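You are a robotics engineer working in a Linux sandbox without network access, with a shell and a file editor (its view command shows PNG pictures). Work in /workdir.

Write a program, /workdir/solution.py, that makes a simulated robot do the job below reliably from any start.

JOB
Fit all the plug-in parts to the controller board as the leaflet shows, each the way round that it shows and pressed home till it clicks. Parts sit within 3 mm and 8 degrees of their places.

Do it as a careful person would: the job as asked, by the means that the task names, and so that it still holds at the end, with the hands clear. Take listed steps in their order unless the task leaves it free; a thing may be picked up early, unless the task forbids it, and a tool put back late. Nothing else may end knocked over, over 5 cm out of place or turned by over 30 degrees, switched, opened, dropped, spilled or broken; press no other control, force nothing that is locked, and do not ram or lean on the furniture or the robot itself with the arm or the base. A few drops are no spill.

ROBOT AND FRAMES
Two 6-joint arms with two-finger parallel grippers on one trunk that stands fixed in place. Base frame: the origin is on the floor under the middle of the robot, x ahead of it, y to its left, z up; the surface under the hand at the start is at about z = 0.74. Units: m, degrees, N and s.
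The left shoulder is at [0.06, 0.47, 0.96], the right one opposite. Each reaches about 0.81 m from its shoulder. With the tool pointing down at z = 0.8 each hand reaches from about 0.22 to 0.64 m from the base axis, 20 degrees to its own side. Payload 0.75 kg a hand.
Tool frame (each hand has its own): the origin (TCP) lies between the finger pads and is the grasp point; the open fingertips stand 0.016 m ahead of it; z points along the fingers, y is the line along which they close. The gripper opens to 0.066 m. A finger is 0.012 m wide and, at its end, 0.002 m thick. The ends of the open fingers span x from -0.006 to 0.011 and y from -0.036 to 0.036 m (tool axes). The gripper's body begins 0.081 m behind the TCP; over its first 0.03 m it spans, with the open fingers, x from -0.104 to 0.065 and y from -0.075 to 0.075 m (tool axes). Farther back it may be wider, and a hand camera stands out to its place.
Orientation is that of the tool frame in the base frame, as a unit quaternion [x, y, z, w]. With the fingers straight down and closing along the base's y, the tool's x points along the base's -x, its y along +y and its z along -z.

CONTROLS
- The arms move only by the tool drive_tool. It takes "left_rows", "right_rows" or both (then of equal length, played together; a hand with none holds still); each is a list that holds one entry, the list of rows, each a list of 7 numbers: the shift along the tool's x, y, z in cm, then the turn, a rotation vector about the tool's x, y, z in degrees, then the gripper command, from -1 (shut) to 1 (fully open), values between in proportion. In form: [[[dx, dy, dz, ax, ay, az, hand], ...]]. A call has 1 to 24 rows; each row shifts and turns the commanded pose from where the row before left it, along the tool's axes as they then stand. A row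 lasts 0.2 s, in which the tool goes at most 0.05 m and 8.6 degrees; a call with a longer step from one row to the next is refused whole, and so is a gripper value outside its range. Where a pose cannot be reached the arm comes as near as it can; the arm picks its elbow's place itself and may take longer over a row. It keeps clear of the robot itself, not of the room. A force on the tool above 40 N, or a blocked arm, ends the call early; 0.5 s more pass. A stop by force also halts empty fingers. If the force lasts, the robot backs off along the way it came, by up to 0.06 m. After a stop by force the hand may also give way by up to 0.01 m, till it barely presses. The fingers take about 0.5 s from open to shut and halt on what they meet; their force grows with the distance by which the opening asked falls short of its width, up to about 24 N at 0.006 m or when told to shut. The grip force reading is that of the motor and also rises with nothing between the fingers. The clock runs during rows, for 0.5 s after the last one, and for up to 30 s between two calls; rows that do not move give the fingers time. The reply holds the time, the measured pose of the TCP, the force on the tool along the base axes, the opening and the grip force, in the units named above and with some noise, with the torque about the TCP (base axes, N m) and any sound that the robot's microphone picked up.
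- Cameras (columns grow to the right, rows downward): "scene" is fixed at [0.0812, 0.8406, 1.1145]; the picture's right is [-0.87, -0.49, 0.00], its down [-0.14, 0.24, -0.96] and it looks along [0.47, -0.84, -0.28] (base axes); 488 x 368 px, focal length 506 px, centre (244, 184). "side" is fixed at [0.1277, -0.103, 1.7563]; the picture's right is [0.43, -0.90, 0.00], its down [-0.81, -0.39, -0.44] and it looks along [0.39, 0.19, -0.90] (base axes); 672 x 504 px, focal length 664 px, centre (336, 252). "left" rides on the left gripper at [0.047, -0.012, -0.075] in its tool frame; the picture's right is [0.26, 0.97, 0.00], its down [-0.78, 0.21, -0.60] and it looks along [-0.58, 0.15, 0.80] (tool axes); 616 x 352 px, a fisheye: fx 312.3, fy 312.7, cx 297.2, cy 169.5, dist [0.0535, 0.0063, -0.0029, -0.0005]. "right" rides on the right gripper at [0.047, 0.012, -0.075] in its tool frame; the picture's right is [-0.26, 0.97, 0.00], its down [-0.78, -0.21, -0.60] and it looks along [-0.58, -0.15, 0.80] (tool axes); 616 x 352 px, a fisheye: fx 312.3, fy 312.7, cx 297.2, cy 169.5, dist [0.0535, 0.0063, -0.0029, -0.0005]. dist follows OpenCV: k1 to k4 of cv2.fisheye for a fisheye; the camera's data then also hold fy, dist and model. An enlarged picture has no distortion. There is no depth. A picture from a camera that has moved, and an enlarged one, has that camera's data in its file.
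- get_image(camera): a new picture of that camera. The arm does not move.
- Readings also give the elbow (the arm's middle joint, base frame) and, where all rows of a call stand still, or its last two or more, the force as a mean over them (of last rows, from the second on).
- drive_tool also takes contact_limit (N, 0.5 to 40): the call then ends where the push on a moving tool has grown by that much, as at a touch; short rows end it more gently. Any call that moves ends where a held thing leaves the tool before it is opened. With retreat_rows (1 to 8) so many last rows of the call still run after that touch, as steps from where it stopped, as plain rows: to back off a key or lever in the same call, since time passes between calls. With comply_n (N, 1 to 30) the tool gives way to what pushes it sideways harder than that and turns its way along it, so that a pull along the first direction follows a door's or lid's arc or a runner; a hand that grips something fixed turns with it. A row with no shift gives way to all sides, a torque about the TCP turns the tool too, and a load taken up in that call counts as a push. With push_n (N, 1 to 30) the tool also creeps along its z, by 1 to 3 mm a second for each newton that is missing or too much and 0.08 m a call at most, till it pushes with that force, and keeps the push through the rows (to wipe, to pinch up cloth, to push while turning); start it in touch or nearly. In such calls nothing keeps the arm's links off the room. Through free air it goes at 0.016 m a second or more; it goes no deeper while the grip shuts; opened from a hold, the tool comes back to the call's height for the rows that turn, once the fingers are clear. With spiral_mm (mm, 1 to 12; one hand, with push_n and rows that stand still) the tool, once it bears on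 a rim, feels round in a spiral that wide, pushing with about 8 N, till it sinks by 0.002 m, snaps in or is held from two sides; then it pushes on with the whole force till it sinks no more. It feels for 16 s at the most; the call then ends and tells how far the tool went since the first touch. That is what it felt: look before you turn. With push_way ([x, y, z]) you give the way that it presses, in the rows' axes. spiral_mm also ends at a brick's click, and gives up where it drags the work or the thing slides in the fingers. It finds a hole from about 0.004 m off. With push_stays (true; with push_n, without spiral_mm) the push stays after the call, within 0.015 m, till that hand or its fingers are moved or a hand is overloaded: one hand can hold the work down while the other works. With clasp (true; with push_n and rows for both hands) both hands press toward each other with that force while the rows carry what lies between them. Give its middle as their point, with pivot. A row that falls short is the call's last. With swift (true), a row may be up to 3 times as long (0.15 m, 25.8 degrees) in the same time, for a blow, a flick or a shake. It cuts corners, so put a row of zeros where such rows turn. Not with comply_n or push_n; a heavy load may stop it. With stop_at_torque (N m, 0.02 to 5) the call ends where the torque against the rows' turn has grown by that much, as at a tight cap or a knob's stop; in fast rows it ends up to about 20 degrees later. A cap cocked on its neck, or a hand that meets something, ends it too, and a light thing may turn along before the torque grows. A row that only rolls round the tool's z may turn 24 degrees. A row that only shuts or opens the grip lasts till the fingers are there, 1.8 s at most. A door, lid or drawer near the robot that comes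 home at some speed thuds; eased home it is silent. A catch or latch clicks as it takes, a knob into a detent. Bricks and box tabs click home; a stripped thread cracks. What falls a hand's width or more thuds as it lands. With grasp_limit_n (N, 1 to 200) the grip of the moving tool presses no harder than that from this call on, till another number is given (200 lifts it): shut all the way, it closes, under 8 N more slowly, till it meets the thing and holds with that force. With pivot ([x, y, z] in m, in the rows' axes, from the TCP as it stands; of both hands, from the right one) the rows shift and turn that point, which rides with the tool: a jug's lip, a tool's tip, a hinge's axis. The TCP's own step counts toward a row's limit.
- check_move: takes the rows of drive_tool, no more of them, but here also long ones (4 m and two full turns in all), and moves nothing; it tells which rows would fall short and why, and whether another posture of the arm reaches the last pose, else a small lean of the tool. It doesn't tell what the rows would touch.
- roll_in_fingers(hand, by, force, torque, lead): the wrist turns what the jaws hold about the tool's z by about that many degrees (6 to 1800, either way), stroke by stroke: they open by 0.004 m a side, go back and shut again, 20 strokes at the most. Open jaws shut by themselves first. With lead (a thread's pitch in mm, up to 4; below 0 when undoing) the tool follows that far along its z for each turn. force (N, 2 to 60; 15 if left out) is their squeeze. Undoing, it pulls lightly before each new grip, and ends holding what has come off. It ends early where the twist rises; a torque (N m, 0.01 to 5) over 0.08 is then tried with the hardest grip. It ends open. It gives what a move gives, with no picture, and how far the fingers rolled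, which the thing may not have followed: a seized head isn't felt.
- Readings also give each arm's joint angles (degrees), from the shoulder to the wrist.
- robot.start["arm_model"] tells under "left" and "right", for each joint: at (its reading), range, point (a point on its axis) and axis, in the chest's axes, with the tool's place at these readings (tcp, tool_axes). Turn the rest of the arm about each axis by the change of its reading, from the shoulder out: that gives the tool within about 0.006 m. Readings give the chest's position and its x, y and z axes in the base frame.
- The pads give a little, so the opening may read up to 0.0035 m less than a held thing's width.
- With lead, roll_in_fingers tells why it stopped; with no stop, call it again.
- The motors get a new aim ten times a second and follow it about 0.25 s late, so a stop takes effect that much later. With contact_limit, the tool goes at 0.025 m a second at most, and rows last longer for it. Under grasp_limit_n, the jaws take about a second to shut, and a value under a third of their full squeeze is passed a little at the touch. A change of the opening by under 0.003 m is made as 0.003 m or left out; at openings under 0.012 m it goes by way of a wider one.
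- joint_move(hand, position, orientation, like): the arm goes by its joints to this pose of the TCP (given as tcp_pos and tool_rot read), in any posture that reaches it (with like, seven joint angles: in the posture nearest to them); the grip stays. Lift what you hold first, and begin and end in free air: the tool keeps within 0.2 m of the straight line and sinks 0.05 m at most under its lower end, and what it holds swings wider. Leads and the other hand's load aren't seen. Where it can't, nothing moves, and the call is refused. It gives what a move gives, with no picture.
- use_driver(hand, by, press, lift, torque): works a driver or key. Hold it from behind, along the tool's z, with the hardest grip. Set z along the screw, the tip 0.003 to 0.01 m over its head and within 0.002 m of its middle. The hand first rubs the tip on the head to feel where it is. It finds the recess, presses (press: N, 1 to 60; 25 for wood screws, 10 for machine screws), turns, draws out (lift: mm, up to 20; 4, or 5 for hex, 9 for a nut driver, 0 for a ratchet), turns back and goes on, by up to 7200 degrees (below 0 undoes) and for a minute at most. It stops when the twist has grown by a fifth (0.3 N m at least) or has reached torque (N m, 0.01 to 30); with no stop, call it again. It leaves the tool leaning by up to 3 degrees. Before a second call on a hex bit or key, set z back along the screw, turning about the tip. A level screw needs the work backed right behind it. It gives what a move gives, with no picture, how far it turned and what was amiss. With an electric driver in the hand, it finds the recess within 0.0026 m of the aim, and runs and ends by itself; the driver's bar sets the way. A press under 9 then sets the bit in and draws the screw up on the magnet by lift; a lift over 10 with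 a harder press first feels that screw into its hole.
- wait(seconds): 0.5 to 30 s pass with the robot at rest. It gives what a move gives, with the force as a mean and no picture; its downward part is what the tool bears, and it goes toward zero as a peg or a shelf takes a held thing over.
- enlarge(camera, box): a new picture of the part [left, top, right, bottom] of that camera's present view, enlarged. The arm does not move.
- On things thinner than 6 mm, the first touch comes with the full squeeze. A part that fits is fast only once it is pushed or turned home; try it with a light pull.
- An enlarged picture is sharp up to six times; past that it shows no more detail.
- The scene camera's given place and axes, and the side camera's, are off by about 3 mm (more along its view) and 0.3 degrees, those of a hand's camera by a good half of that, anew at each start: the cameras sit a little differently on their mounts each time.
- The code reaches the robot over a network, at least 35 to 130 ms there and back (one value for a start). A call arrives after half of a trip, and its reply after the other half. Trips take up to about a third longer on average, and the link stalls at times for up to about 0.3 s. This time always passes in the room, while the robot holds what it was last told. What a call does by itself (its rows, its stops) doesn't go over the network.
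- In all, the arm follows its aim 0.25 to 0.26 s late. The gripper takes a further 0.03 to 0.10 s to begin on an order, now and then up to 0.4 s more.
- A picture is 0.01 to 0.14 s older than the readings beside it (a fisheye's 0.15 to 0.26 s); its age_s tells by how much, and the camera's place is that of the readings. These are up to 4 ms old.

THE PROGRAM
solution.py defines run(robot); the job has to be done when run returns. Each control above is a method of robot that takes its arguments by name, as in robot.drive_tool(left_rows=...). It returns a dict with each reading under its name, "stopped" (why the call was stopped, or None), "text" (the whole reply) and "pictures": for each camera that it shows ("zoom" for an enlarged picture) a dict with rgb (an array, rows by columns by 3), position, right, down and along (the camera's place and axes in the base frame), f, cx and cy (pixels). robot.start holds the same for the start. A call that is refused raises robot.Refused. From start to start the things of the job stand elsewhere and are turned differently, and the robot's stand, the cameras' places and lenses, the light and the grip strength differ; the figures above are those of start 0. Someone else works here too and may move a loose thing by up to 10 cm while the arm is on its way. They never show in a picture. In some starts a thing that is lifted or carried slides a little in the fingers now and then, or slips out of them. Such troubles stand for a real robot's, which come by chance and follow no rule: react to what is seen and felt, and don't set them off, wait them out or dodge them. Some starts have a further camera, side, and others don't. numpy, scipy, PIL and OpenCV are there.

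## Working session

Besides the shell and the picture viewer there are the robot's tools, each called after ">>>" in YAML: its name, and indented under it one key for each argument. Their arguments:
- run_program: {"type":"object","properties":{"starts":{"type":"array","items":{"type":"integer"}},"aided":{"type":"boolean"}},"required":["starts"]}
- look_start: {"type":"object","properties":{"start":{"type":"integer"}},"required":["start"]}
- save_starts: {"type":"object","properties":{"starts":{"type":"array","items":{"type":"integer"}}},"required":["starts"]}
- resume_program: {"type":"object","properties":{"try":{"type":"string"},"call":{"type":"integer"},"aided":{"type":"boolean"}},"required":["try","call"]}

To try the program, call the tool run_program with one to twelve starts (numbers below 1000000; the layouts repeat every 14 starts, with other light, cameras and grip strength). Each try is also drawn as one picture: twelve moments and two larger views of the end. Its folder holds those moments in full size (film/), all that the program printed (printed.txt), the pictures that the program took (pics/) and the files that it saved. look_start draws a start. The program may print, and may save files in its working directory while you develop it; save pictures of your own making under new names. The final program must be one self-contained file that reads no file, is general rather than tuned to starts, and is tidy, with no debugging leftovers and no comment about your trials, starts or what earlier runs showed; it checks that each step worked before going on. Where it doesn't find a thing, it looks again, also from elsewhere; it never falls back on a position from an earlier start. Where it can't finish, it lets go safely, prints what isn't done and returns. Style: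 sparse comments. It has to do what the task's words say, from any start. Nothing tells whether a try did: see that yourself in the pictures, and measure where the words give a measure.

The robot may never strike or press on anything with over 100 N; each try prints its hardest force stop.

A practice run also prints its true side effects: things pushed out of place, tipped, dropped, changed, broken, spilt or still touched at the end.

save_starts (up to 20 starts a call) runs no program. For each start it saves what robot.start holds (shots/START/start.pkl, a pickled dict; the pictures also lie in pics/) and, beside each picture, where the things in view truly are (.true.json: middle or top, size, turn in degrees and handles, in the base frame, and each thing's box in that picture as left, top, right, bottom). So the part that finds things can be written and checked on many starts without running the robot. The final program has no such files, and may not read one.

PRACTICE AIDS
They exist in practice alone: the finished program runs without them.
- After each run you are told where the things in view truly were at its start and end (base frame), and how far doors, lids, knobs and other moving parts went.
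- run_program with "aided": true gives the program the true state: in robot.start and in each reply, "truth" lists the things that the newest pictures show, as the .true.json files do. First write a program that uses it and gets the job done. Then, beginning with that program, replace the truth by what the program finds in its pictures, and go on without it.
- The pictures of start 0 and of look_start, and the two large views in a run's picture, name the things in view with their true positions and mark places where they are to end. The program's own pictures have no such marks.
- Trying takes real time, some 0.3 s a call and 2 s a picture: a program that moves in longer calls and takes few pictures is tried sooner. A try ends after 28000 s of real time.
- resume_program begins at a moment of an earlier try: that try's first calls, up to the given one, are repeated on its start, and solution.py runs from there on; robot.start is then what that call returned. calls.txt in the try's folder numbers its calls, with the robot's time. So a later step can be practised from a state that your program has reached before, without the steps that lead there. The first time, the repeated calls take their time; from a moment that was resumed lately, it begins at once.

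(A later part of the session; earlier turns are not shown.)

```bash
cd /workdir; cat src/work.py src/arm.py
```

```text
# ---------------------------------------------------------------- getting about and looking

class Missing(Setback):
    """A part is nowhere to be seen."""


def lookalikes(kind, places):
    """Other parts, not yet fitted, of much the same colour."""
    kinds = {p.kind for p in places if not p.filled} - {kind}
    return [k for k in sorted(kinds) if SHAPES[k].paint[0] == SHAPES[kind].paint[0] or {k, kind} <= set(GREY_PARTS) or
            {k, kind} == {'purple driver', 'blue driver'}]


def least_distance(a, b):
    return np.sqrt(np.maximum(dot(a, a)[..., None] + dot(b, b) - 2 * a @ b.T, 0).min((-1, -2)))


class Workplace:
    def __init__(self, robot):
        self.arms = [Arm(robot, 'left'), Arm(robot, 'right')]
        self.places = leaflet_places()
        self.cal = self.chart = None
        self.heights = Heights(np.full(Heights.CELLS, 0.81, np.float32))
        self.mistaken, self.hints = [], []

    def other(self, arm):
        return self.arms[arm is self.arms[0]]

    def nearer_arm(self, point):
        return min(self.arms, key=lambda arm: np.linalg.norm(point - arm.chain.shoulder))

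    def seat(self, place):
        return self.cal.board @ place.seat

    def fixtures(self, but=None):
        """The board and the parts on it."""
        return [(BOARD, self.cal.board)] + [(SHAPES[p.kind], self.seat(p)) for p in self.places if p.filled and p is not but]

    def hands(self):
        return [(hand_shape(arm.width + 0.0005, arm.side), arm.pose) for arm in self.arms]

    def with_board(self, heights):
        for shape, T in self.fixtures():
            heights.add_shape(shape, T)
        return heights

    def room_at(self, arm, postures):
        """For each posture, how far the hand and the forearm stay from the things and from the other arm."""
        other = self.other(arm)
        (elbows, wrists, tools), (elbow, wrist, tool) = arm.chain.links(np.array(postures)), other.chain.links(other.q)
        pts = apply(tools, np.concatenate([hand_points(arm.widest, arm.side), arm.load]))
        near, forearms = apply(inv(tool), pts), np.linspace(elbows, wrists, 8, axis=1)
        limb, hand = np.linspace(elbow, wrist, 8), apply(tool, hand_points(other.width, other.side))
        return np.min([self.heights.room(pts, 8), room_at_fingers(near, other.width) - 0.01, room_at_body(near, other.side) - 0.01,
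                       least_distance(pts, limb) - 0.06, least_distance(forearms, hand) - 0.06, least_distance(forearms, limb) - 0.11], 0)

    def travel(self, arm, goal):
        """Through free air to a posture, by the first of several ways that has room."""
        lift = np.eye(6)[1] * RAD
        ways = [[], [arm.q - 6 * lift], [goal - 6 * lift]] + [[arm.q - k * lift, goal - k * lift] for k in (5, 10, 18)]
        ways.append([arm.q - 10 * lift, arm.home, goal - 10 * lift])
        ways.append([arm.home, np.r_[arm.home[:3], goal[3:]], goal - np.eye(6)[0] * (goal[0] - arm.home[0]) / 3])
        tried = []
        for via in ways:
            path = [q for a, b in pairwise([arm.q, *via, goal]) for q in arm.sweep(a, b)]
            room = self.room_at(arm, [q for a, b in pairwise([arm.q] + path) for q in (a, (a + b) / 2)] + [goal])
            steps = np.arange(len(room))
            needed = np.minimum(np.minimum(room[0] + 0.003 * steps, room[-1] + 0.003 * steps[::-1]) - 0.002, 0.025)
            tried.append((np.min(room - needed), path))
            if tried[-1][0] >= 0:
                break
        note('TIGHT', arm.name, max(t[0] for t in tried) * 1e3) if max(t[0] for t in tried) < -0.003 else None
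        arm.follow(max(tried, key=lambda t: t[0])[1], 2)
        off, turned = gap(arm.pose, arm.chain.fk(goal))
        if off > 0.009 or turned > 2.5 * RAD:
            note('RESYNC', arm.name, off * 1e3, turned / RAD, f1(goal / RAD))
            arm.jump(goal)

    def park(self, arm):
        if np.abs(arm.q - arm.home).max() > 8 * RAD:
            self.travel(arm, arm.home)

    def go_alone(self, arm, T):
        self.park(self.other(arm))
        self.travel(arm, arm.chain.ik(T))

    def take_viewpoint(self, arm, point, distance, ray_cost):
        """Bring the camera to about that distance from the point, on a line of sight that costs little."""
        way = point - arm.chain.shoulder
        angles = range(-80, 81, 20), range(-20, 61, 10), range(-160, 161, 40), (20, 29, 38)
        aside, tilt, roll, off, far = combinations(*(np.array(a) * RAD for a in angles), distance * np.array([1, 1.2, 1.5, 2]))
        axes, rays = pointing(np.arctan2(way[1], way[0]) + aside, tilt, roll), np.stack([-np.sin(off), 0 * off, np.cos(off)], 1)
        q, cost = arm.chain.solve(frame(axes, point) @ frame(None, -arm.eye * [1, 0, 1] - far[:, None] * rays))
        cost += 4 * np.log(far / distance) + (off / RAD - 29) ** 2 / 500 + 0.15 * np.abs(q - arm.q).max(1) + (tilt / RAD / 90) ** 2
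        cost += ray_cost(dot(axes, rays[:, None]))
        arm.set_jaws(0.066)
        order = np.argsort(cost)[:min(np.isfinite(cost).sum(), 1500)]
        for k in range(0, len(order), 60):
            roomy = order[k:k + 60][self.room_at(arm, q[order[k:k + 60]]) > 0.015]
            if len(roomy):
                note('view', arm.name, 'far', far[roomy[0]], 'cost', cost[roomy[0]], 'ray', f1(axes[roomy[0]] @ rays[roomy[0]])) if distance == 0.15 else None
                return self.travel(arm, q[roomy[0]])
        raise Setback('no view of that spot')

    def look_at(self, point, distance, radius, slope=25, turn=0):
        """A picture of the point from about that distance, slope and side."""
        arm = self.nearer_arm(point)
        way = point - arm.chain.shoulder
        wanted = pointing(np.arctan2(way[1], way[0]) + turn * RAD, slope * RAD)[:, 2]
        self.park(self.other(arm))
        self.take_viewpoint(arm, point, distance, lambda rays: (np.arccos(np.clip(rays @ wanted, -1, 1)) / (20 * RAD)) ** 2)
        return self.look_past_fingers(arm, point, radius)

    @staticmethod
    def look_past_fingers(arm, point, radius):
        view = arm.look(point, radius)
        view.seen = finger_mask(view, arm.pose, arm.width)
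        return view

    def look_aslant(self, point, turn):
        return [self.look_at(point, 0.16, 0.05, 35, turn + side) for side in (-50, 50)]

    def find_board(self):
        for x, y in ((0.52, 0), (0.5, 0.2), (0.5, -0.2), (0.38, 0), (0.62, 0)):
            point = np.array([x, y, MAT_TOP])
            view = self.look_at(point, 0.36, 0.2)
            T, quality, _, _ = max((fit_pose([view], BOARD, T, loose(0.015, 5), (3, 2, 2, 1, 1, 0), count=500)
                                    for T in board_guesses(view, point)), key=lambda fit: fit[1])
            trace('board', view, [(BOARD, T)], quality)
            if quality > 0.3:
                centre = apply(T, BOARD.middle)
                self.cal = Calibration(self.arms, frame(rz(np.arctan2(T[1, 0], T[0, 0])), [*centre[:2], MAT_TOP]))
                return
        raise Setback('the board was not found')

    def register(self, view, others=()):
        """Tie the picture to the board that it shows, which also improves the arm's calibration. False if it shows too little."""
        fresh = sum(s[0] is view.arm for s in self.cal.sightings) < 4
        T, quality, length, covariance = fit_pose([view], BOARD, self.cal.board, 3 * self.cal.spread(view),
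                                                  (4, 4, 3, 3, 2, 2, 1, 1, 0) if fresh else (3, 2, 1, 1, 0), others, 600)
        note('sight', view.arm.name, quality, int(length), rel(self.cal.board, T))
        if quality < 0.33:
            return False
        self.cal.add(view, T, covariance)
        view.pose = self.cal.board @ inv(T) @ view.pose
        return True

    def calibrate(self, arm):
        middle = apply(self.cal.board, BOARD.middle)
        way = (middle - arm.chain.shoulder) * [1, 1, 0]
        good = 0
        for aside, tilt, roll, back in ((0, 10, 0, 11), (35, 35, -60, 9), (0, 15, -70, 9), (0, 25, -140, 9), (0, 40, 0, 10), (-35, 35, 60, 9),
                                        (0, 15, 70, 9), (0, 25, 140, 9), (-50, 20, 0, 12), (50, 20, 0, 12), (0, 25, 30, 14), (0, 25, -30, 14)):
            tools = frame(pointing(np.arctan2(way[1], way[0]) + aside * RAD, tilt * RAD, roll * RAD),
                          middle - np.outer(np.arange(8) * 0.015, unit(way))) @ frame(None, [0.03, 0, -back / 100])
            self.go_alone(arm, tools[np.argmin(arm.chain.solve(tools)[1] + 0.3 * np.arange(8))])
            good += self.register(self.look_past_fingers(arm, apply(arm.pose @ arm.mount, [0, -0.015, 0.2]), 0.1))
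            if good == 8:
                return
        raise Setback('the %s camera does not see the board well' % arm.name)

    def scan(self, point, anew=True, slope=10, turn=0):
        view = self.look_at(point, 0.27, 0.15, slope, turn)
        trace('survey', view, point=point, board=self.cal.board)
        self.chart.add(view, point, 0.2, anew)

    def survey(self, turn=0):
        """Chart all of the table that the arms can reach."""
        self.chart.merit[:], self.mistaken = 0, []
        for k, y in enumerate(np.linspace(0.42, -0.38, 6)):
            for x in (0.32, 0.49, 0.66)[::1 if k % 2 else -1]:
                self.scan(np.array([x, y, MAT_TOP]), False, 25 if turn else 10, turn)

    def take_stock(self):
        self.chart.sort_out()
        self.heights = self.with_board(self.chart.heights(True))

    def get_bearings(self):
        for arm in self.arms:
            arm.jump(arm.home)
        self.find_board()
        for arm in self.arms[::-1]:
            self.calibrate(arm)
        self.chart = Chart(self.cal.board)
        self.survey()
        self.chart.lay_out()
        self.take_stock()

    def search_board(self, kind, turn=0):
        """Note where on the board such a part may have come to lie."""
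        found = []
        for x in (-0.055, 0.055):
            view = self.look_at(apply(self.cal.board, [x, 0, 0.025]), 0.22, 0.11, 10, turn)
            self.register(view, self.fixtures()[1:])
            found += strays(view, kind, self.fixtures())
            trace('strays', view, [], kind, *['%.2f %s' % (s, f1(apply(inv(self.cal.board), p) * 1e3)) for s, p in found], fixtures=[(NAME.get(id(s)), T) for s, T in self.fixtures()])
        for _, point in sorted(found, key=lambda f: -f[0])[:4]:
            if all(np.linalg.norm(point - hint) > 0.015 for hint in self.hints):
                self.hints.append(point)

    def identify(self, views, kind, point, others):
        """A sighting, if the pictures show a part of that kind near the point rather than anything else."""
        floor = self.chart.ground_at(point) if point[2] < MAT_TOP + 0.02 else self.heights.at(point, 8)
        seen = locate(views, kind, point, floor, others)
        rivals = lookalikes(kind, self.places) if 0.4 < seen.score < 0.85 else []
        rival = max((locate(views, k, point, floor, others).evidence for k in rivals), default=0)
        trace('part', views, [(SHAPES[kind], seen.pose)], kind, seen.edges, seen.score, int(seen.evidence), int(rival), point=point, floor=floor)
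        if rival > seen.evidence:
            self.mistaken.append((kind, point))
        elif seen.score > 0.62 or seen.score > 0.44 and seen.evidence > 70:
            return seen
        return None

    def inspect(self, kind, point, turn, hinted):
        """Look closely at what lies at the point, from three sides."""
        top = self.look_at(point, 0.14, 0.06, 10, turn)
        self.chart.add(top, point, 0.09, True)
        self.take_stock()
        near = [p for _, p in self.chart.spots(kind) if np.linalg.norm(p - point) < (0.012 if hinted else 0.03)]
        if near:
            point = top.ground(top.project(np.r_[near[0][:2], MAT_TOP]), near[0][2])
        elif not hinted:
            trace('gone', top, [], kind)
            return None
        return self.identify(self.look_aslant(point, turn) + [top], kind, point, self.fixtures() + [(self.chart.slab, self.chart.mat)])

    def doubts(self, kind, point):
        return sum(k == kind and np.linalg.norm(point - p) < 0.018 for k, p in self.mistaken)

    def find(self, kind):
        """A sighting of a loose part of that kind; where it is not, look around, and then everywhere anew."""
        for turn in (0, 70, -70, None):
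            for _ in range(10):
                spots = [(signs * 0.5 ** n, p) for signs, p in self.chart.spots(kind) if (n := self.doubts(kind, p)) < 2]
                hinted = bool(self.hints)
                if not hinted and not spots:
                    break
                point = self.hints.pop(0) if hinted else max(spots, key=lambda s: s[0])[1]
                note('spot', kind, f1(point * 1e3), hinted, *['%.2f' % s for s, _ in spots[:6]])
                seen = self.inspect(kind, point, (turn or 0) + 30 * self.doubts(kind, point), hinted)
                if seen:
                    self.hints = []
                    return seen
                self.mistaken.append((kind, point))
                self.scan(point)
                self.take_stock()
            if turn is not None:
                self.survey(turn + 35)
                self.take_stock()
                self.search_board(kind, turn)
        raise Missing('it was not found')


# ---------------------------------------------------------------- the arms

def camera_pose(pic):
    u, _, v = np.linalg.svd(np.stack([pic['right'], pic['down'], pic['along']], 1))
    return frame(u @ v, pic['position'])


def lever(r):
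    """Maps a twist about a point to the twist about the point r away from it."""
    A = np.eye(6)
    A[:3, 3:] = np.cross(np.eye(3), r).T
    return A


class Setback(Exception):
    """A step did not work out."""


def pointing(azimuth, tilt, roll=0.0):
    """Tool axes that point down, tilted toward the azimuth, with the camera on the low side."""
    return rz(azimuth) @ ry(np.pi - tilt) @ rz(roll)


class Arm:
    """One arm. Joint vectors are true angles; what the motors read lies off by the offset."""
    STIFFNESS = np.array([360, 270, 230, 110, 300, 20.0])

    def __init__(self, robot, name):
        self.robot, self.name = robot, name
        self.chain, self.motors = (Chain(robot.start['arm_model'][name], np.array(robot.start['chest position'])) for _ in range(2))
        self.side, self.offset, self.skew = np.sign(self.chain.shoulder[1]), self.chain.offset, np.eye(4)
        self.grip, self.sounds, self.load = 1.0, [], np.zeros((0, 3))
        self.lag = np.array([[0, 0, .28, 0], [0, .12, .25, .05], [0, .17, .18, .04], [0, .5, .15, 0], [0, .1, .2, 0], [0, 0, .25, 0]]) * RAD
        self.lag_doubt = np.array([np.diag([.1, s, .15, s / 2]) ** 2 for s in (0, .05, .08, .6, .6, .6)]) * RAD ** 2
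        self.read(robot.start)
        self.aim = self.reading.copy()
        self.lens = robot.start['pictures'][name]
        self.mount = inv(self.told) @ camera_pose(self.lens)
        self.eye = self.mount[:3, 3]
        self.home = self.chain.ik(frame(pointing(-0.5 * self.side, 0.0), [0.3, 0.36 * self.side, 0.97]))

    def read(self, reply):
        self.reply = reply
        self.sounds += [reply['heard']] if reply.get('heard') else []
        self.reading = np.array(self.value('joint angles'))[Chain.USED] * RAD
        self.told = blend(frame(Rotation.from_quat(self.value('tool_rot')).as_matrix()), self.motors.fk(self.reading), 0.6)
        self.note(self.value('tcp_pos'))

    def note(self, tcp):
        self.told[:3, 3] = tcp
        fine = self.motors.ik(self.told)
        if np.abs(fine - self.reading).max() < RAD:
            self.reading = fine

    def value(self, key):
        return self.reply[self.name + '_' + key]

    @property
    def q(self):
        return self.reading + self.offset

    @property
    def pose(self):
        return self.chain.fk(self.q)

    @property
    def width(self):
        return self.value('gripper_width')

    @property
    def widest(self):
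        return max(self.width, 0.033 * (self.grip + 1))

    def lag_terms(self, q, way, torque=0.0):
        load = self.chain.load(q)
        return np.stack([np.ones(6), load, -way, -way * np.abs(load - torque)], 1)

    def aim_for(self, q, way, torque=0.0):
        """Where the motors must aim for the joints to come to rest at q, having moved that way against that torque."""
        return q - self.offset - dot(self.lag, self.lag_terms(q, way, torque)) + torque / self.STIFFNESS

    def call(self, control, **arguments):
        try:
            return getattr(self.robot, control)(**arguments)
        except self.robot.Refused as refusal:
            raise Setback('%s was refused: %s' % (control, refusal)) from refusal

    def learn_lag(self, way):
        terms = self.lag_terms(self.q, way)
        for j in np.flatnonzero(np.abs(way) > 0.99):
            P, f = self.lag_doubt[j], terms[j]
            gain = P @ f / (f @ P @ f + (0.15 * RAD) ** 2)
            self.lag[j] += gain * np.clip(self.reading[j] - self.aim[j] - self.lag[j] @ f, -RAD, RAD)
            self.lag_doubt[j] = P - np.outer(gain, f @ P) + np.diag([(0.03 * RAD) ** 2, 0, 0, 0])

    def play(self, aims):
        """Send the motors through these aims, a row each. False if the robot stopped on the way."""
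        aims = np.clip(aims, *self.motors.limits.T)
        rows, at = [], self.motors.fk(self.aim)
        for to in self.motors.fk(aims):
            d, a = gap(at, to)
            n = int(max(d / 0.048, a / (8.4 * RAD))) + 1
            for U in [blend(at, to, (i + 1) / n) for i in range(n)]:
                step = inv(at) @ U
                rows.append([*(step[:3, 3] * 100).tolist(), *(rotvec(step) / RAD).tolist(), self.grip])
                at = U
        self.aim = aims[-1]
        for k in range(0, len(rows), 24):
            self.read(self.call('drive_tool', **{self.name + '_rows': [rows[k:k + 24]]}))
            if self.reply['stopped']:
                self.aim = self.reading.copy()
                return False
        return True

    def jump(self, q):
        """A move by the joints, which also ties the commanded pose to a known one."""
        aim = self.aim_for(q, np.zeros(6))
        T = self.motors.fk(aim)
        self.read(self.call('joint_move', hand=self.name, position=T[:3, 3].tolist(), like=np.insert(aim / RAD, 2, 0).tolist(),
                            orientation=Rotation.from_matrix(T[:3, :3]).as_quat().tolist()))
        self.aim = self.reading.copy() if self.reply['stopped'] else aim

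    def follow(self, path, rest=1):
        """Go through the postures, a row each, with the aims set ahead by the joints' friction."""
        way, last, run, aims = np.zeros(6), self.q, np.zeros(6), []
        for q in path:
            step = q - last
            moves = np.abs(step) > 0.04 * RAD
            run = np.where(moves, np.where(np.sign(step) == way, run + step, step), run)
            way, last = np.where(moves, np.sign(step), way), np.where(moves, q, last)
            aims.append(self.aim_for(q, way))
        if not self.play(aims + aims[-1:] * rest):
            raise Setback('the %s arm was stopped' % self.name)
        if rest and np.abs(self.q - path[-1]).max() < 1.2 * RAD and self.aim[1] < self.motors.limits[1, 1]:
            self.learn_lag(way * (np.abs(run) > 1.2 * RAD))

    def sweep(self, a, b):
        """Postures between a and b, spaced to suit a row."""
        poses = self.chain.fk(np.linspace(a, b, 7))
        longest = 6 * np.max([gap(A, B) for A, B in pairwise(poses)], 0)
        n = int(max(longest[0] / 0.04, longest[1] / (7.5 * RAD), np.abs(b - a).max() / (12 * RAD))) + 1
        return list(np.linspace(a, b, n + 1)[1:])

    def straight(self, A, B, step):
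        d, a = gap(A, B)
        n = int(max(d / step, a / (6 * RAD))) + 1
        return [self.chain.ik(blend(A, B, (i + 1) / n)) for i in range(n)]

    def line(self, T, step=0.01, rest=1):
        path = self.straight(self.pose, T, step)
        if np.abs(np.diff([self.q] + path, axis=0)).max() > 30 * RAD:
            raise Setback('no straight way for the %s arm' % self.name)
        self.follow(path, rest)

    def settle(self, T, within, turned=5.0, tries=4):
        """Correct the tool's pose until it is that near (m, degrees); gives what is left of the miss."""
        bias, tip = np.zeros(6), apply(T, TIP)
        most = np.repeat([0.003, 0.7 * RAD * (turned < 2)], 3)
        for k in range(tries + 1):
            miss = np.concatenate([apply(self.pose, TIP) - tip, rotvec(self.pose @ inv(T))])
            if np.linalg.norm(miss[:3]) < within and np.linalg.norm(miss[3:]) < turned * RAD or k == tries:
                return np.linalg.norm(miss[:3])
            bias = np.clip(bias - 0.5 * miss * (k > 0), -most, most)
            self.follow([self.chain.ik(twist(bias, tip) @ T)])

    def bear_down(self, T, force, point, heading):
        """Aim so that the tool, held up at T on its way along the heading, pushes straight down on the point."""
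        q = self.chain.ik(T)
        J = self.chain.jacobian(q)
        torque = J.T @ np.concatenate([-force * Z, np.cross(point - T[:3, 3], -force * Z)])
        way = np.linalg.lstsq(J, np.r_[heading, 0, 0, 0], rcond=None)[0]
        aim = self.aim_for(q, np.clip(4 * way / np.abs(way).max(), -1, 1), torque)
        return self.play([(self.aim + aim) / 2, aim, aim])

    def ease(self):
        """Take the push off."""
        self.play(np.linspace(self.aim, self.aim_for(self.q, np.zeros(6)), 5)[1:])

    def set_jaws(self, opening):
        self.grip = float(np.clip(opening / 0.033 - 1, -1, 1))

    def work_jaws(self, opening):
        self.set_jaws(opening)
        self.play([self.aim] * 3)

    def look(self, point, radius):
        """An enlarged picture from the hand's camera of what lies round the point."""
        c = apply(inv(self.pose @ self.skew @ self.mount), point)
        aside, lens = np.hypot(c[0], c[1]) + 1e-9, self.lens
        angle = np.arctan2(aside, c[2])
        size = np.array(lens['rgb'].shape[1::-1])
        half = int(np.clip(lens['f'] * np.arctan(radius / np.linalg.norm(c)), 52, 150))
        centre = np.array([lens['cx'], lens['cy']]) + lens['f'] * angle * (1 + lens['dist'][0] * angle ** 2) * c[:2] / aside
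        centre = np.clip(centre, half, size - half).astype(int)
        pic = self.call('enlarge', camera=self.name, box=[*(centre - half).tolist(), *(centre + half).tolist()])['pictures']['zoom']
        self.note(pic['position'] - self.told[:3, :3] @ self.eye)
        mount = inv(self.motors.fk(self.reading)) @ camera_pose(pic)
        view = View(pic['rgb'], pic['f'], pic['cx'] - 0.5, pic['cy'] - 0.5, self.pose @ self.skew @ mount)
        view.arm, view.reading, view.mount = self, self.reading, mount
        return view


class Press:
    """Bears down on a point that rides with the tool, and steers it onto the upright through a goal."""

    def __init__(self, arm, point, goal):
        self.arm, self.point, self.goal = arm, apply(inv(arm.pose), point), goal
        self.home, self.bias, self.last = shifted(arm.pose, goal - point), np.zeros(3), np.ones(3)
        self.stopped = False
        arm.sounds.clear()

    @property
    def miss(self):
        return apply(self.arm.pose, self.point) - self.goal

    @property
    def clicked(self):
        return 'snap' in self.arm.sounds

    def off(self, aside):
        return (self.miss - aside) * (X + Y)

    def step(self, force, aside=0.0, gain=0.6):
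        miss, off = self.miss, self.off(aside)
        stuck = np.linalg.norm(miss - self.last) < 0.00015
        self.bias = np.clip(self.bias - gain * off * (1 + stuck * 0.0008 / (np.linalg.norm(off) + 0.0002)), -0.004, 0.004)
        self.last = miss
        T = shifted(self.home, aside + self.bias + max(miss[2] - 0.002, 0) * Z)
        self.stopped = not self.arm.bear_down(T, force, self.goal, -off - 0.002 * Z)
        note('  step', force, 'to', f1(self.radial(aside + 0 * miss)[:2]), 'bias', f1(self.radial(self.bias)[:2]), 'miss', f1(self.radial(self.miss)), 'F', f1(self.radial(self.arm.value('ft_force')) / 1e3), 'rot', f1(rotvec(self.arm.pose @ inv(self.home)) / RAD), 'sh %.1f' % (self.arm.aim[1] / RAD))


class Calibration:
    """Works out the joints' offsets, the cameras' seats and the robot's stand from sightings of the board."""
    ARM = np.concatenate([np.array([1.2, .6, .6, 3, 1.5, 2.5]) * RAD, [.0018] * 3, [.2 * RAD] * 3])
    STAND = np.array([.015, .015, .003, .4 * RAD, .4 * RAD, 4 * RAD])
    NOISE = np.diag([2e-4] * 3 + [.06 * RAD] * 3) ** 2

    def __init__(self, arms, board):
        self.arms, self.board = arms, board
        self.x, self.sightings = np.zeros(30), []
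        self.stiff = np.diag(np.concatenate([self.STAND, self.ARM, self.ARM]) ** -2.0)
        self.doubt = np.linalg.inv(self.stiff)

    def terms(self, arm, reading):
        """The tool's pose, and how the unknowns shift the seen board against the true one."""
        k = 6 + 12 * self.arms.index(arm)
        tool, middle = arm.chain.fk(reading + arm.offset), apply(self.board, BOARD.middle)
        J = np.zeros((6, 30))
        J[:, :6] = np.eye(6)
        J[:, k:k + 6] = lever(middle - tool[:3, 3]) @ arm.chain.jacobian(reading + arm.offset)
        J[:, k + 6:k + 12] = lever(middle - apply(tool, arm.eye)) @ np.kron(np.eye(2), tool[:3, :3])
        A = lever(middle - tool[:3, 3])
        return tool, J, A @ self.NOISE @ A.T

    def spread(self, view):
        _, J, noise = self.terms(view.arm, view.reading)
        return np.linalg.cholesky(J @ self.doubt @ J.T + 4 * noise)

    def add(self, view, T, covariance):
        self.sightings.append((view.arm, view.reading, view.mount @ inv(view.pose) @ T, covariance))
        for _ in range(3 if len(self.sightings) < 12 else 1):
            H, g = self.stiff.copy(), -self.stiff @ self.x
            for arm, reading, seen, cov in self.sightings[:16] + self.sightings[16:][-40:]:
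                tool, J, noise = self.terms(arm, reading)
                U = tool @ arm.skew @ seen
                miss = np.concatenate([apply(U, BOARD.middle) - apply(self.board, BOARD.middle), rotvec(U @ inv(self.board))])
                W = np.linalg.inv(cov + noise)
                if seen is not self.sightings[-1][2]:
                    W = W / max(1, np.sqrt(miss @ W @ miss) / 4)
                H += J.T @ W @ J
                g -= J.T @ W @ miss
            self.doubt = np.linalg.inv(H)
            self.x += self.doubt @ g
            for arm, x in zip(self.arms, self.x[6:].reshape(2, 12)):
                arm.offset[:], arm.skew = x[:6], twist(x[6:], arm.eye)
                arm.chain.stand = twist(self.x[:6], apply(self.board, BOARD.middle))
```

```bash
cd /workdir; cat src/base.py src/models.py src/hand.py
```

```text
from functools import cache, cached_property, lru_cache, partial
from itertools import pairwise

import cv2
import numpy as np
from scipy.spatial import KDTree
from scipy.spatial.transform import Rotation

RAD = np.pi / 180
X, Y, Z = np.eye(3)


def unit(v):
    v = np.asarray(v, float)
    return v / np.linalg.norm(v)


def cross(a, b):
    return np.stack([a[..., 1] * b[..., 2] - a[..., 2] * b[..., 1], a[..., 2] * b[..., 0] - a[..., 0] * b[..., 2],
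                     a[..., 0] * b[..., 1] - a[..., 1] * b[..., 0]], -1)


def dot(a, b):
    return np.einsum('...i,...i->...', a, b)


def units(a):
    return a / (np.sqrt(dot(a, a))[..., None] + 1e-12)


def rot(v):
    return cv2.Rodrigues(np.asarray(v, float))[0]


def rotvec(R):
    return Rotation.from_matrix(R[:3, :3]).as_rotvec()


def frame(R=None, p=None):
    R, p = np.eye(3) if R is None else R, np.zeros(3) if p is None else np.asarray(p)
    T = np.zeros(np.broadcast_shapes(R.shape[:-2], p.shape[:-1]) + (4, 4))
    T[..., :3, :3], T[..., :3, 3], T[..., 3, 3] = R, p, 1
    return T


def inv(T):
    R = np.swapaxes(T[..., :3, :3], -1, -2)
    return frame(R, -dot(R, T[..., None, :3, 3]))


def apply(T, pts):
    """Points through a pose; a stack of poses gives a stack of results."""
    pts = np.asarray(pts, float)
    return pts @ np.swapaxes(T[..., :3, :3], -1, -2) + (T[..., None, :3, 3] if pts.ndim > 1 else T[..., :3, 3])


def shifted(T, d):
    return frame(None, d) @ T


def about(k, a):
    """Turns about the axis k, for one angle or an array of them."""
    R = np.zeros(np.shape(a) + (3, 3))
    i, j = (k + 1) % 3, (k + 2) % 3
    R[..., k, k], R[..., i, i], R[..., j, j], R[..., j, i], R[..., i, j] = 1, np.cos(a), np.cos(a), np.sin(a), -np.sin(a)
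    return R


rx, ry, rz = (partial(about, k) for k in range(3))


def ramp(x):
    return np.clip(x, 0, 1)


def combinations(*values):
    return [g.ravel() for g in np.meshgrid(*values, indexing='ij')]


def wrap(a):
    return (a + np.pi) % (2 * np.pi) - np.pi


def blend(A, B, t):
    R = A[:3, :3] @ rot(t * rotvec(A[:3, :3].T @ B[:3, :3]))
    return frame(R, A[:3, 3] + t * (B[:3, 3] - A[:3, 3]))


def twist(x, pivot):
    turn = rot(x[3:])
    return frame(turn, pivot + x[:3] - turn @ pivot)


def gap(A, B):
    return np.linalg.norm(A[:3, 3] - B[:3, 3]), np.linalg.norm(rotvec(A[:3, :3].T @ B[:3, :3]))


class Chain:
    """Kinematics of one arm; q is waist, shoulder, elbow, forearm roll, wrist pitch, wrist roll."""
    USED = [0, 1, 3, 4, 5, 6]
    TOOL = ry(np.pi / 2)

    def __init__(self, model, chest):
        pts, axes = np.array(model['point']), np.array(model['axis'])
        mirror = np.sign(axes[0][2])
        self.signs = np.array([mirror, 1, 1, mirror, 1, mirror])
        self.limits = np.array(model['range'])[self.USED] * RAD
        self.shoulder = pts[1] + chest
        self.stand, self.offset = np.eye(4), np.zeros(6)
        upper = pts[3] - pts[1]
        self.l1 = np.linalg.norm(upper)
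        self.l2 = np.linalg.norm(pts[5] - pts[3])
        self.l3 = np.linalg.norm(np.array(model['tcp']) - pts[5])
        self.bend = np.arccos(upper[2] / self.l1) - model['at'][1] * RAD

    def links(self, q):
        a = np.moveaxis(q * self.signs, -1, 0)
        R1 = rz(a[0])
        elbow = self.shoulder + self.l1 * (R1 @ ry(a[1] + self.bend))[..., 2]
        R3 = R1 @ ry(a[1] + a[2] - np.pi / 2)
        wrist = elbow + self.l2 * R3[..., 0]
        R = R3 @ rx(a[3]) @ ry(a[4]) @ rx(a[5]) @ self.TOOL
        return apply(self.stand, elbow), apply(self.stand, wrist), self.stand @ frame(R, wrist + self.l3 * R[..., 2])

    def fk(self, q):
        return self.links(q)[2]

    def solve(self, T):
        """Postures for one tool pose or a stack of them, and the strain of each (inf: out of reach)."""
        T = inv(self.stand) @ T
        w = T[..., :3, 3] - self.l3 * T[..., :3, 2] - self.shoulder
        span = np.linalg.norm(w, axis=-1)
        d = np.clip(span, 0.1, self.l1 + self.l2 - 1e-5)
        waist = np.arctan2(w[..., 1], w[..., 0])
        drop = np.arctan2(np.hypot(w[..., 0], w[..., 1]), w[..., 2])
        upper = drop - np.arccos((self.l1 ** 2 + d * d - self.l2 ** 2) / (2 * self.l1 * d))
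        fore = drop + np.arccos((self.l2 ** 2 + d * d - self.l1 ** 2) / (2 * self.l2 * d))
        M = np.swapaxes(rz(waist) @ ry(fore - np.pi / 2), -1, -2) @ T[..., :3, :3] @ self.TOOL.T
        q = np.stack([waist, upper - self.bend, fore - upper + self.bend, np.arctan2(M[..., 1, 0], -M[..., 2, 0]),
                      np.arccos(np.clip(M[..., 0, 0], -1, 1)), np.arctan2(M[..., 0, 1], M[..., 0, 2])], -1) * self.signs
        slack = np.minimum(q - self.offset - self.limits[:, 0], self.limits[:, 1] - q + self.offset) / RAD
        others = np.delete(slack, 1, -1).min(-1)
        stretch = 1 - (self.l1 + self.l2 - span) / 0.055
        strain = 2 * ramp(stretch) ** 3 + 3 * ramp(1 - slack[..., 1] / 9) ** 2 + 2 * ramp(1 - others / 16) ** 2 + \
            3 * ramp(1 - q[..., 4] / (32 * RAD)) ** 2
        ok = (stretch < 0.955) & (span > 0.2) & (others > 5) & (slack[..., 1] > 0) & (q[..., 4] > 9 * RAD)
        return q, np.where(ok, strain, np.inf)

    def ik(self, T):
        return self.solve(T)[0]

    def axes(self, q):
        """Each joint's axis, and a point on it."""
        a = q * self.signs
        elbow, wrist, T = self.links(q)
        R1 = rz(a[0])
        R4 = R1 @ ry(a[1] + a[2] - np.pi / 2) @ rx(a[3])
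        axes = np.array([Z, R1[:, 1], R1[:, 1], R4[:, 0], R4[:, 1], T[:3, 2]]) * self.signs[:, None]
        return axes, np.array([self.shoulder, self.shoulder, elbow, wrist, wrist, wrist]), T

    def jacobian(self, q):
        axes, points, T = self.axes(q)
        return np.vstack([cross(axes, T[:3, 3] - points).T, axes.T])

    def load(self, q):
        """Rough torque of the arm's own weight on each joint."""
        axes, p, T = self.axes(q)
        masses = ((0.8, 0.3 * p[1] + 0.7 * p[2], 2), (0.75, 0.45 * p[2] + 0.55 * p[3], 3), (0.95, apply(T, [-0.01, 0, -0.115]), 6))
        return sum(m * -9.81 * cross(axes, c - p)[:, 2] * (np.arange(6) < n) for m, c, n in masses)


# ---------------------------------------------------------------- the parts and the board (mm)

def pin_rows(n, length):
    solids = []
    for x in (9.5, -9.5):
        solids.append(box(x, 0, 6, 3.35, length, 9.5, 'black', 0.2, 0.7))
        solids += [box(x, (k - (n - 1) / 2) * 2.54, 0, 0.8, 0.8, 6, 'gold', 0, 0.25) for k in range(n)]
    return solids


def crosswise(solids):
    return [((a[1], a[0], a[2]), (b[1], b[0], b[2]), *rest) for a, b, *rest in solids]


def driver_solids(paint):
    return [box(0, 0, 9.5, 23, 30, 11.1, paint, 0.25), box(0, -2.05, 11.1, 8.9, 13.9, 13.6, 'black', 0.25),
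            disc(0, 11.05, 11.1, 5.3, 14.6, 'white', 0.25)] + pin_rows(11, 27.8)


DRIVER_PAINTS = ('red', 'purple', 'blue', 'yellow')
SOLIDS = {paint + ' driver': driver_solids(paint) for paint in DRIVER_PAINTS}
SOLIDS.update({
    'heat sink': [box(0, 0, 1.8, 14, 14, 4.8, 'metal', 0.15)] + [box(x, 0, 0, 2, 14, 1.8, 'metal', 0.15) for x in (6, -6)] +
                 [box(k * 3.18, 0, 4.8, 1.28, 14, 16.7, 'metal', 0.15) for k in range(-2, 3)],
    'processor': [box(0, 0, 9.5, 51, 23, 11.1, 'teal', 0.25), box(2.95, 0, 11.1, 9.85, 9.8, 12.3, 'black', 0.25),
                  box(-22.55, 0, 11.1, 7.4, 7.8, 14.5, 'metal', 0.4), box(16, 0, 11.1, 4.1, 4.1, 13.1, 'white', 0.25)] +
                 crosswise(pin_rows(19, 48.4)),
    'regulator': [box(0, 0, 9.5, 23, 25, 11.1, 'white', 0.25), box(0, -3.7, 11.1, 10.6, 11, 17.4, 'black', 1.2),
                  disc(0, 7.65, 11.1, 6.6, 18.5, 'metal', 0.5)] + pin_rows(9, 22.7),
    'relay': [box(0, 0, 7, 22, 16, 29, 'orange', 0.9)] + [box(x, 0, 0, 0.8, 9.4, 7, 'metal', 0.1, 0.6) for x in (7.5, -7.5)],
    'plug': [box(0, 0, 7, 22, 12, 21, 'green', 0.8), box(0, 0, 0, 19.6, 7.5, 7.8, 'green', 0.8)] +
            [box((k - 1.5) * 5.08, -6.02, 11.1, 3, 0.04, 15.1, 'black') for k in range(4)] +
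            [disc((k - 1.5) * 5.08, 0, 21, 3.4, 21.04, 'metal') for k in range(4)],
    'knob': [disc(0, 0, 0, 18, 15.8, 'black', 0.5), disc(0, 0, -0.04, 6.4, 0, 'hole', 0, 2)],
    'stand': [box(0, 0, 0, 30, 16, 9, 'pink', 0.3), box(0, 0, 9, 16, 2.1, 9.04, 'black')],
})
SOLIDS.update({paint + ' fuse': [box(0, 0, 7, 19, 5, 19.2, paint, 0.7)] +
               [box(x, 0, 0, 5.6, 0.7, 7, 'metal', 0.1, 0.6) for x in (4.6, -4.6)] for paint in ('red', 'blue')})
PCB = 21.6


def board_solids():
    def patch(x, y, sx, sy, paint, layer=1):
        return [box(x, y, PCB, sx, sy, PCB + 0.02 * layer, paint)]

    def socket(x, y, sx, sy, top, slot, paint='black', inside='black', weight=2):
        return [box(x, y, PCB, sx, sy, top, paint, 0.2), box(x, y, top, *slot, top + 0.04, inside, 0, weight)]

    solids = [box(0, 0, 0, 230, 155, 11.2, 'slate', 0.8, 0.3), box(0, 0, PCB - 1.6, 210, 135, PCB, 'pcb', 0.2)]
    for k, paint in enumerate(DRIVER_PAINTS):
        x = -80 + 40 * k
        solids += patch(x, 6, 29.2, 35.3, paint) + [disc(x, 17.26, PCB, 6.2, PCB + 0.04, 'white')]
        solids += socket(x, 53, 23.2, 11.3, 31.5, (20, 7.9), 'green', 'pcb', 1)
        for s in (9.5, -9.5):
            solids += socket(x + s, 6, 4.16, 29.5, 30.05, (1.4, 26.7))
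    solids += patch(-66, -43, 58.1, 29.1, 'teal') + patch(-98.5, -43, 6.2, 9.3, 'white')
    solids += patch(-2, -43, 29.3, 30.4, 'white') + patch(-2, -47, 11, 11, 'black', 2) + [disc(-2, -35.5, PCB, 6.5, PCB + 0.04, 'grey')]
    for s in (1, -1):
        solids += socket(-66, -43 + s * 9.5, 49.85, 4.16, 30.05, (46.9, 1.4))
        solids += socket(-2 + s * 9.5, -43, 4.16, 24.4, 30.05, (1.4, 21.7))
        solids += socket(84 + s * 7.5, -43, 9.4, 17.4, 32.5, (1.6, 9.5))
    for y, paint in ((50, 'red'), (10, 'blue')):
        solids += patch(84, y, 30.2, 16.3, paint) + socket(84, y, 21, 7.4, 31.5, (14.7, 1.4))
    return solids + [box(42, -43, PCB, 13.9, 13.9, 28.6, 'metal', 0.4), disc(42, -43, 28.6, 6, 40.6, 'metal', 0.6)]


SHAPES = {kind: Shape(solids) for kind, solids in SOLIDS.items()}
BOARD = Shape(board_solids())
BOARD_ROOM = Solid([box(0, 0, 0, 236, 161, 13, 'slate'), box(0, 0, 0, 214, 139, 24, 'pcb'), box(0, 0, 0, 200, 126, 55, 'pcb')])
MAT_TOP, TABLE = 0.752, 0.74


class Place:
    """Where a part goes: its pose on the board (mm), how deep it goes in, and the point to press it home by."""

    def __init__(self, kind, x, y, z, depth, top, turns=(0,), under=None):
        self.kind, self.depth, self.top, self.under = kind, depth / 1000, np.array(top) / 1000, under
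        self.seat, self.turns = frame(None, np.array([x, y, z]) / 1000), frame(rz(np.array(turns) * RAD))
        self.filled = self.clicked = self.done = False
        self.failures, self.regrips, self.pokes, self.trouble = 0, 0, 0, 'not begun'

    def nearest(self, pose, like):
        """Of the poses that look the same as this one, the nearest to the other."""
        if self.kind == 'knob':
            R = pose[:3, :3].T @ like[:3, :3]
            return pose @ frame(rz(np.arctan2(R[1, 0] - R[0, 1], R[0, 0] + R[1, 1])))
        return min(pose @ self.turns, key=lambda T: gap(T, like)[1])


def leaflet_places():
    """The places in the leaflet's order."""
    either = (0, 180)
    drivers = [Place(paint + ' driver', -80 + 40 * k, 6, 24.05, 6, (0, -0.5, 13.6)) for k, paint in enumerate(DRIVER_PAINTS)]
    return [*drivers,
            *(Place('heat sink', -80 + 40 * k, 3.95, 35.85, 1.8, (0, 0, 16.7), either, drivers[k]) for k in range(4)),
            Place('processor', -66, -43, 24.05, 6, (1.5, 0, 12.3)),
            Place('regulator', -2, -43, 24.05, 6, (0, -2, 17.4)),
            *(Place(paint + ' fuse', 84, y, 24.5, 7, (0, 0, 19.2), either) for paint, y in (('red', 50), ('blue', 10))),
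            Place('relay', 84, -43, 25.5, 7, (0, 0, 29), either),
            *(Place('plug', -80 + 40 * k, 53, 24.5, 7, (0, 0, 21)) for k in range(4)),
            Place('knob', 42, -43, 30.6, 10, (0, 0, 15.8), range(0, 360, 20))]


# ---------------------------------------------------------------- the hand's shape

TIP = np.array([0.0035, 0, 0.0162])
# sections of a finger (mm): z, x from, x to, inner face, outer face
FINGER = np.array([(-78, -24, 24, 8, 27), (-52, -27, 30.5, 5, 27), (-38, -21, 29, 4.5, 24), (-25, -16, 20, 3.7, 18.5),
                   (16.2, -1.3, 8.3, 0, 1.2)]) / 1000
# boxes of the left hand (mm): rail, camera and its bracket, spare mount and its bracket, wrist
BODY = np.array([(-24, 30, -76, 76, -104, -78), (41, 65, -24, 0, -93, -71), (25, 45, -17, -7, -92, -82),
                 (-106, -58, -24, 24, -140, -96), (-60, -22, -15, 15, -138, -100), (-25, 25, -27, 27, -215, -100)]) / 1000


def section(z):
    return [np.interp(z, FINGER[:, 0], FINGER[:, k]) for k in range(1, 5)]


def body_boxes(side):
    boxes = BODY.reshape(-1, 3, 2) * np.array([1, side, 1])[:, None]
    return boxes.min(2), boxes.max(2)


def finger_points(width):
    pts = []
    for t in (0, 2, 4, 7, 10, 14, 19, 25, 32, 40, 47, 54, 61, 68, 80):
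        z = TIP[2] - t / 1000
        x0, x1, y0, y1 = section(z)
        pts += [(x, y, z) for x in np.linspace(x0, x1, 4) for y in (y0, y1)] + [(x, (y0 + y1) / 2, z) for x in (x0, x1) if t > 9]
    pts = np.array(pts) + Y * width / 2
    return np.concatenate([pts, pts * [1, -1, 1]])


@cache
def body_points_of(side):
    pts = []
    for lo, hi in zip(*body_boxes(side)):
        grid = np.stack(combinations(*(np.linspace(a, b, int((b - a) / 0.013) + 2) for a, b in zip(lo, hi))), 1)
        rim = np.isclose(grid, lo) | np.isclose(grid, hi)
        pts.append(grid[(rim.sum(1) > 1) | np.isclose(grid[:, 2], hi[2])])
    return np.concatenate(pts)


def hand_points(width, side):
    return np.concatenate([finger_points(width), body_points_of(side)])


def room_at_fingers(pts, width, travel=0.0):
    """Distance of the nearest of the points (tool axes) from the fingers, which may open by so much more."""
    x, y, z = pts[..., 0], np.abs(pts[..., 1]) - width / 2, pts[..., 2]
    x0, x1, y0, y1 = section(z)
    return np.max([x0 - x, x - x1, y0 - y, y - y1 - travel / 2, z - TIP[2], FINGER[0, 0] - z], 0).min(-1)


def room_at_body(pts, side):
    return np.min([np.maximum(lo - pts, pts - hi).max(-1) for lo, hi in zip(*body_boxes(side))], 0).min(-1)


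def hand_shape(width, side):
    """The hand as boxes, to tell what it hides."""
    solids = [(lo * 1000, hi * 1000, 'black', False) for lo, hi in zip(*body_boxes(side))]
    for z0, z1 in pairwise(TIP[2] + 0.0005 - np.array([68, 54, 42, 33, 26, 20, 15, 11, 7, 3.5, 0]) / 1000):
        x0, x1, _, y1 = np.array(section(z0)) * 1000
        y0 = section(z1)[2] * 1000 - 0.2
        solids += [box((x0 + x1) / 2, s * (width * 500 + (y0 + y1) / 2), z0 * 1000, x1 - x0 + 1, y1 - y0, z1 * 1000, 'black') for s in (1, -1)]
    return Solid(solids)


def finger_mask(view, tool, width):
    """Zero where the fingers stand in the picture."""
    mask = np.ones(view.rgb.shape[:2], np.uint8)
    for side in (1, -1):
        rings = [[(x, side * (width / 2 + y), z) for x in (x0, x1) for y in (y0, y1)] for z, x0, x1, y0, y1 in FINGER[1:]]
        for a, b in pairwise(view.project(apply(tool, rings))):
            cv2.fillConvexPoly(mask, cv2.convexHull(np.clip(np.concatenate([a, b]), -3e4, 3e4).astype(np.int32)), 0)
    return cv2.erode(mask, np.ones((21, 21), np.uint8))
```

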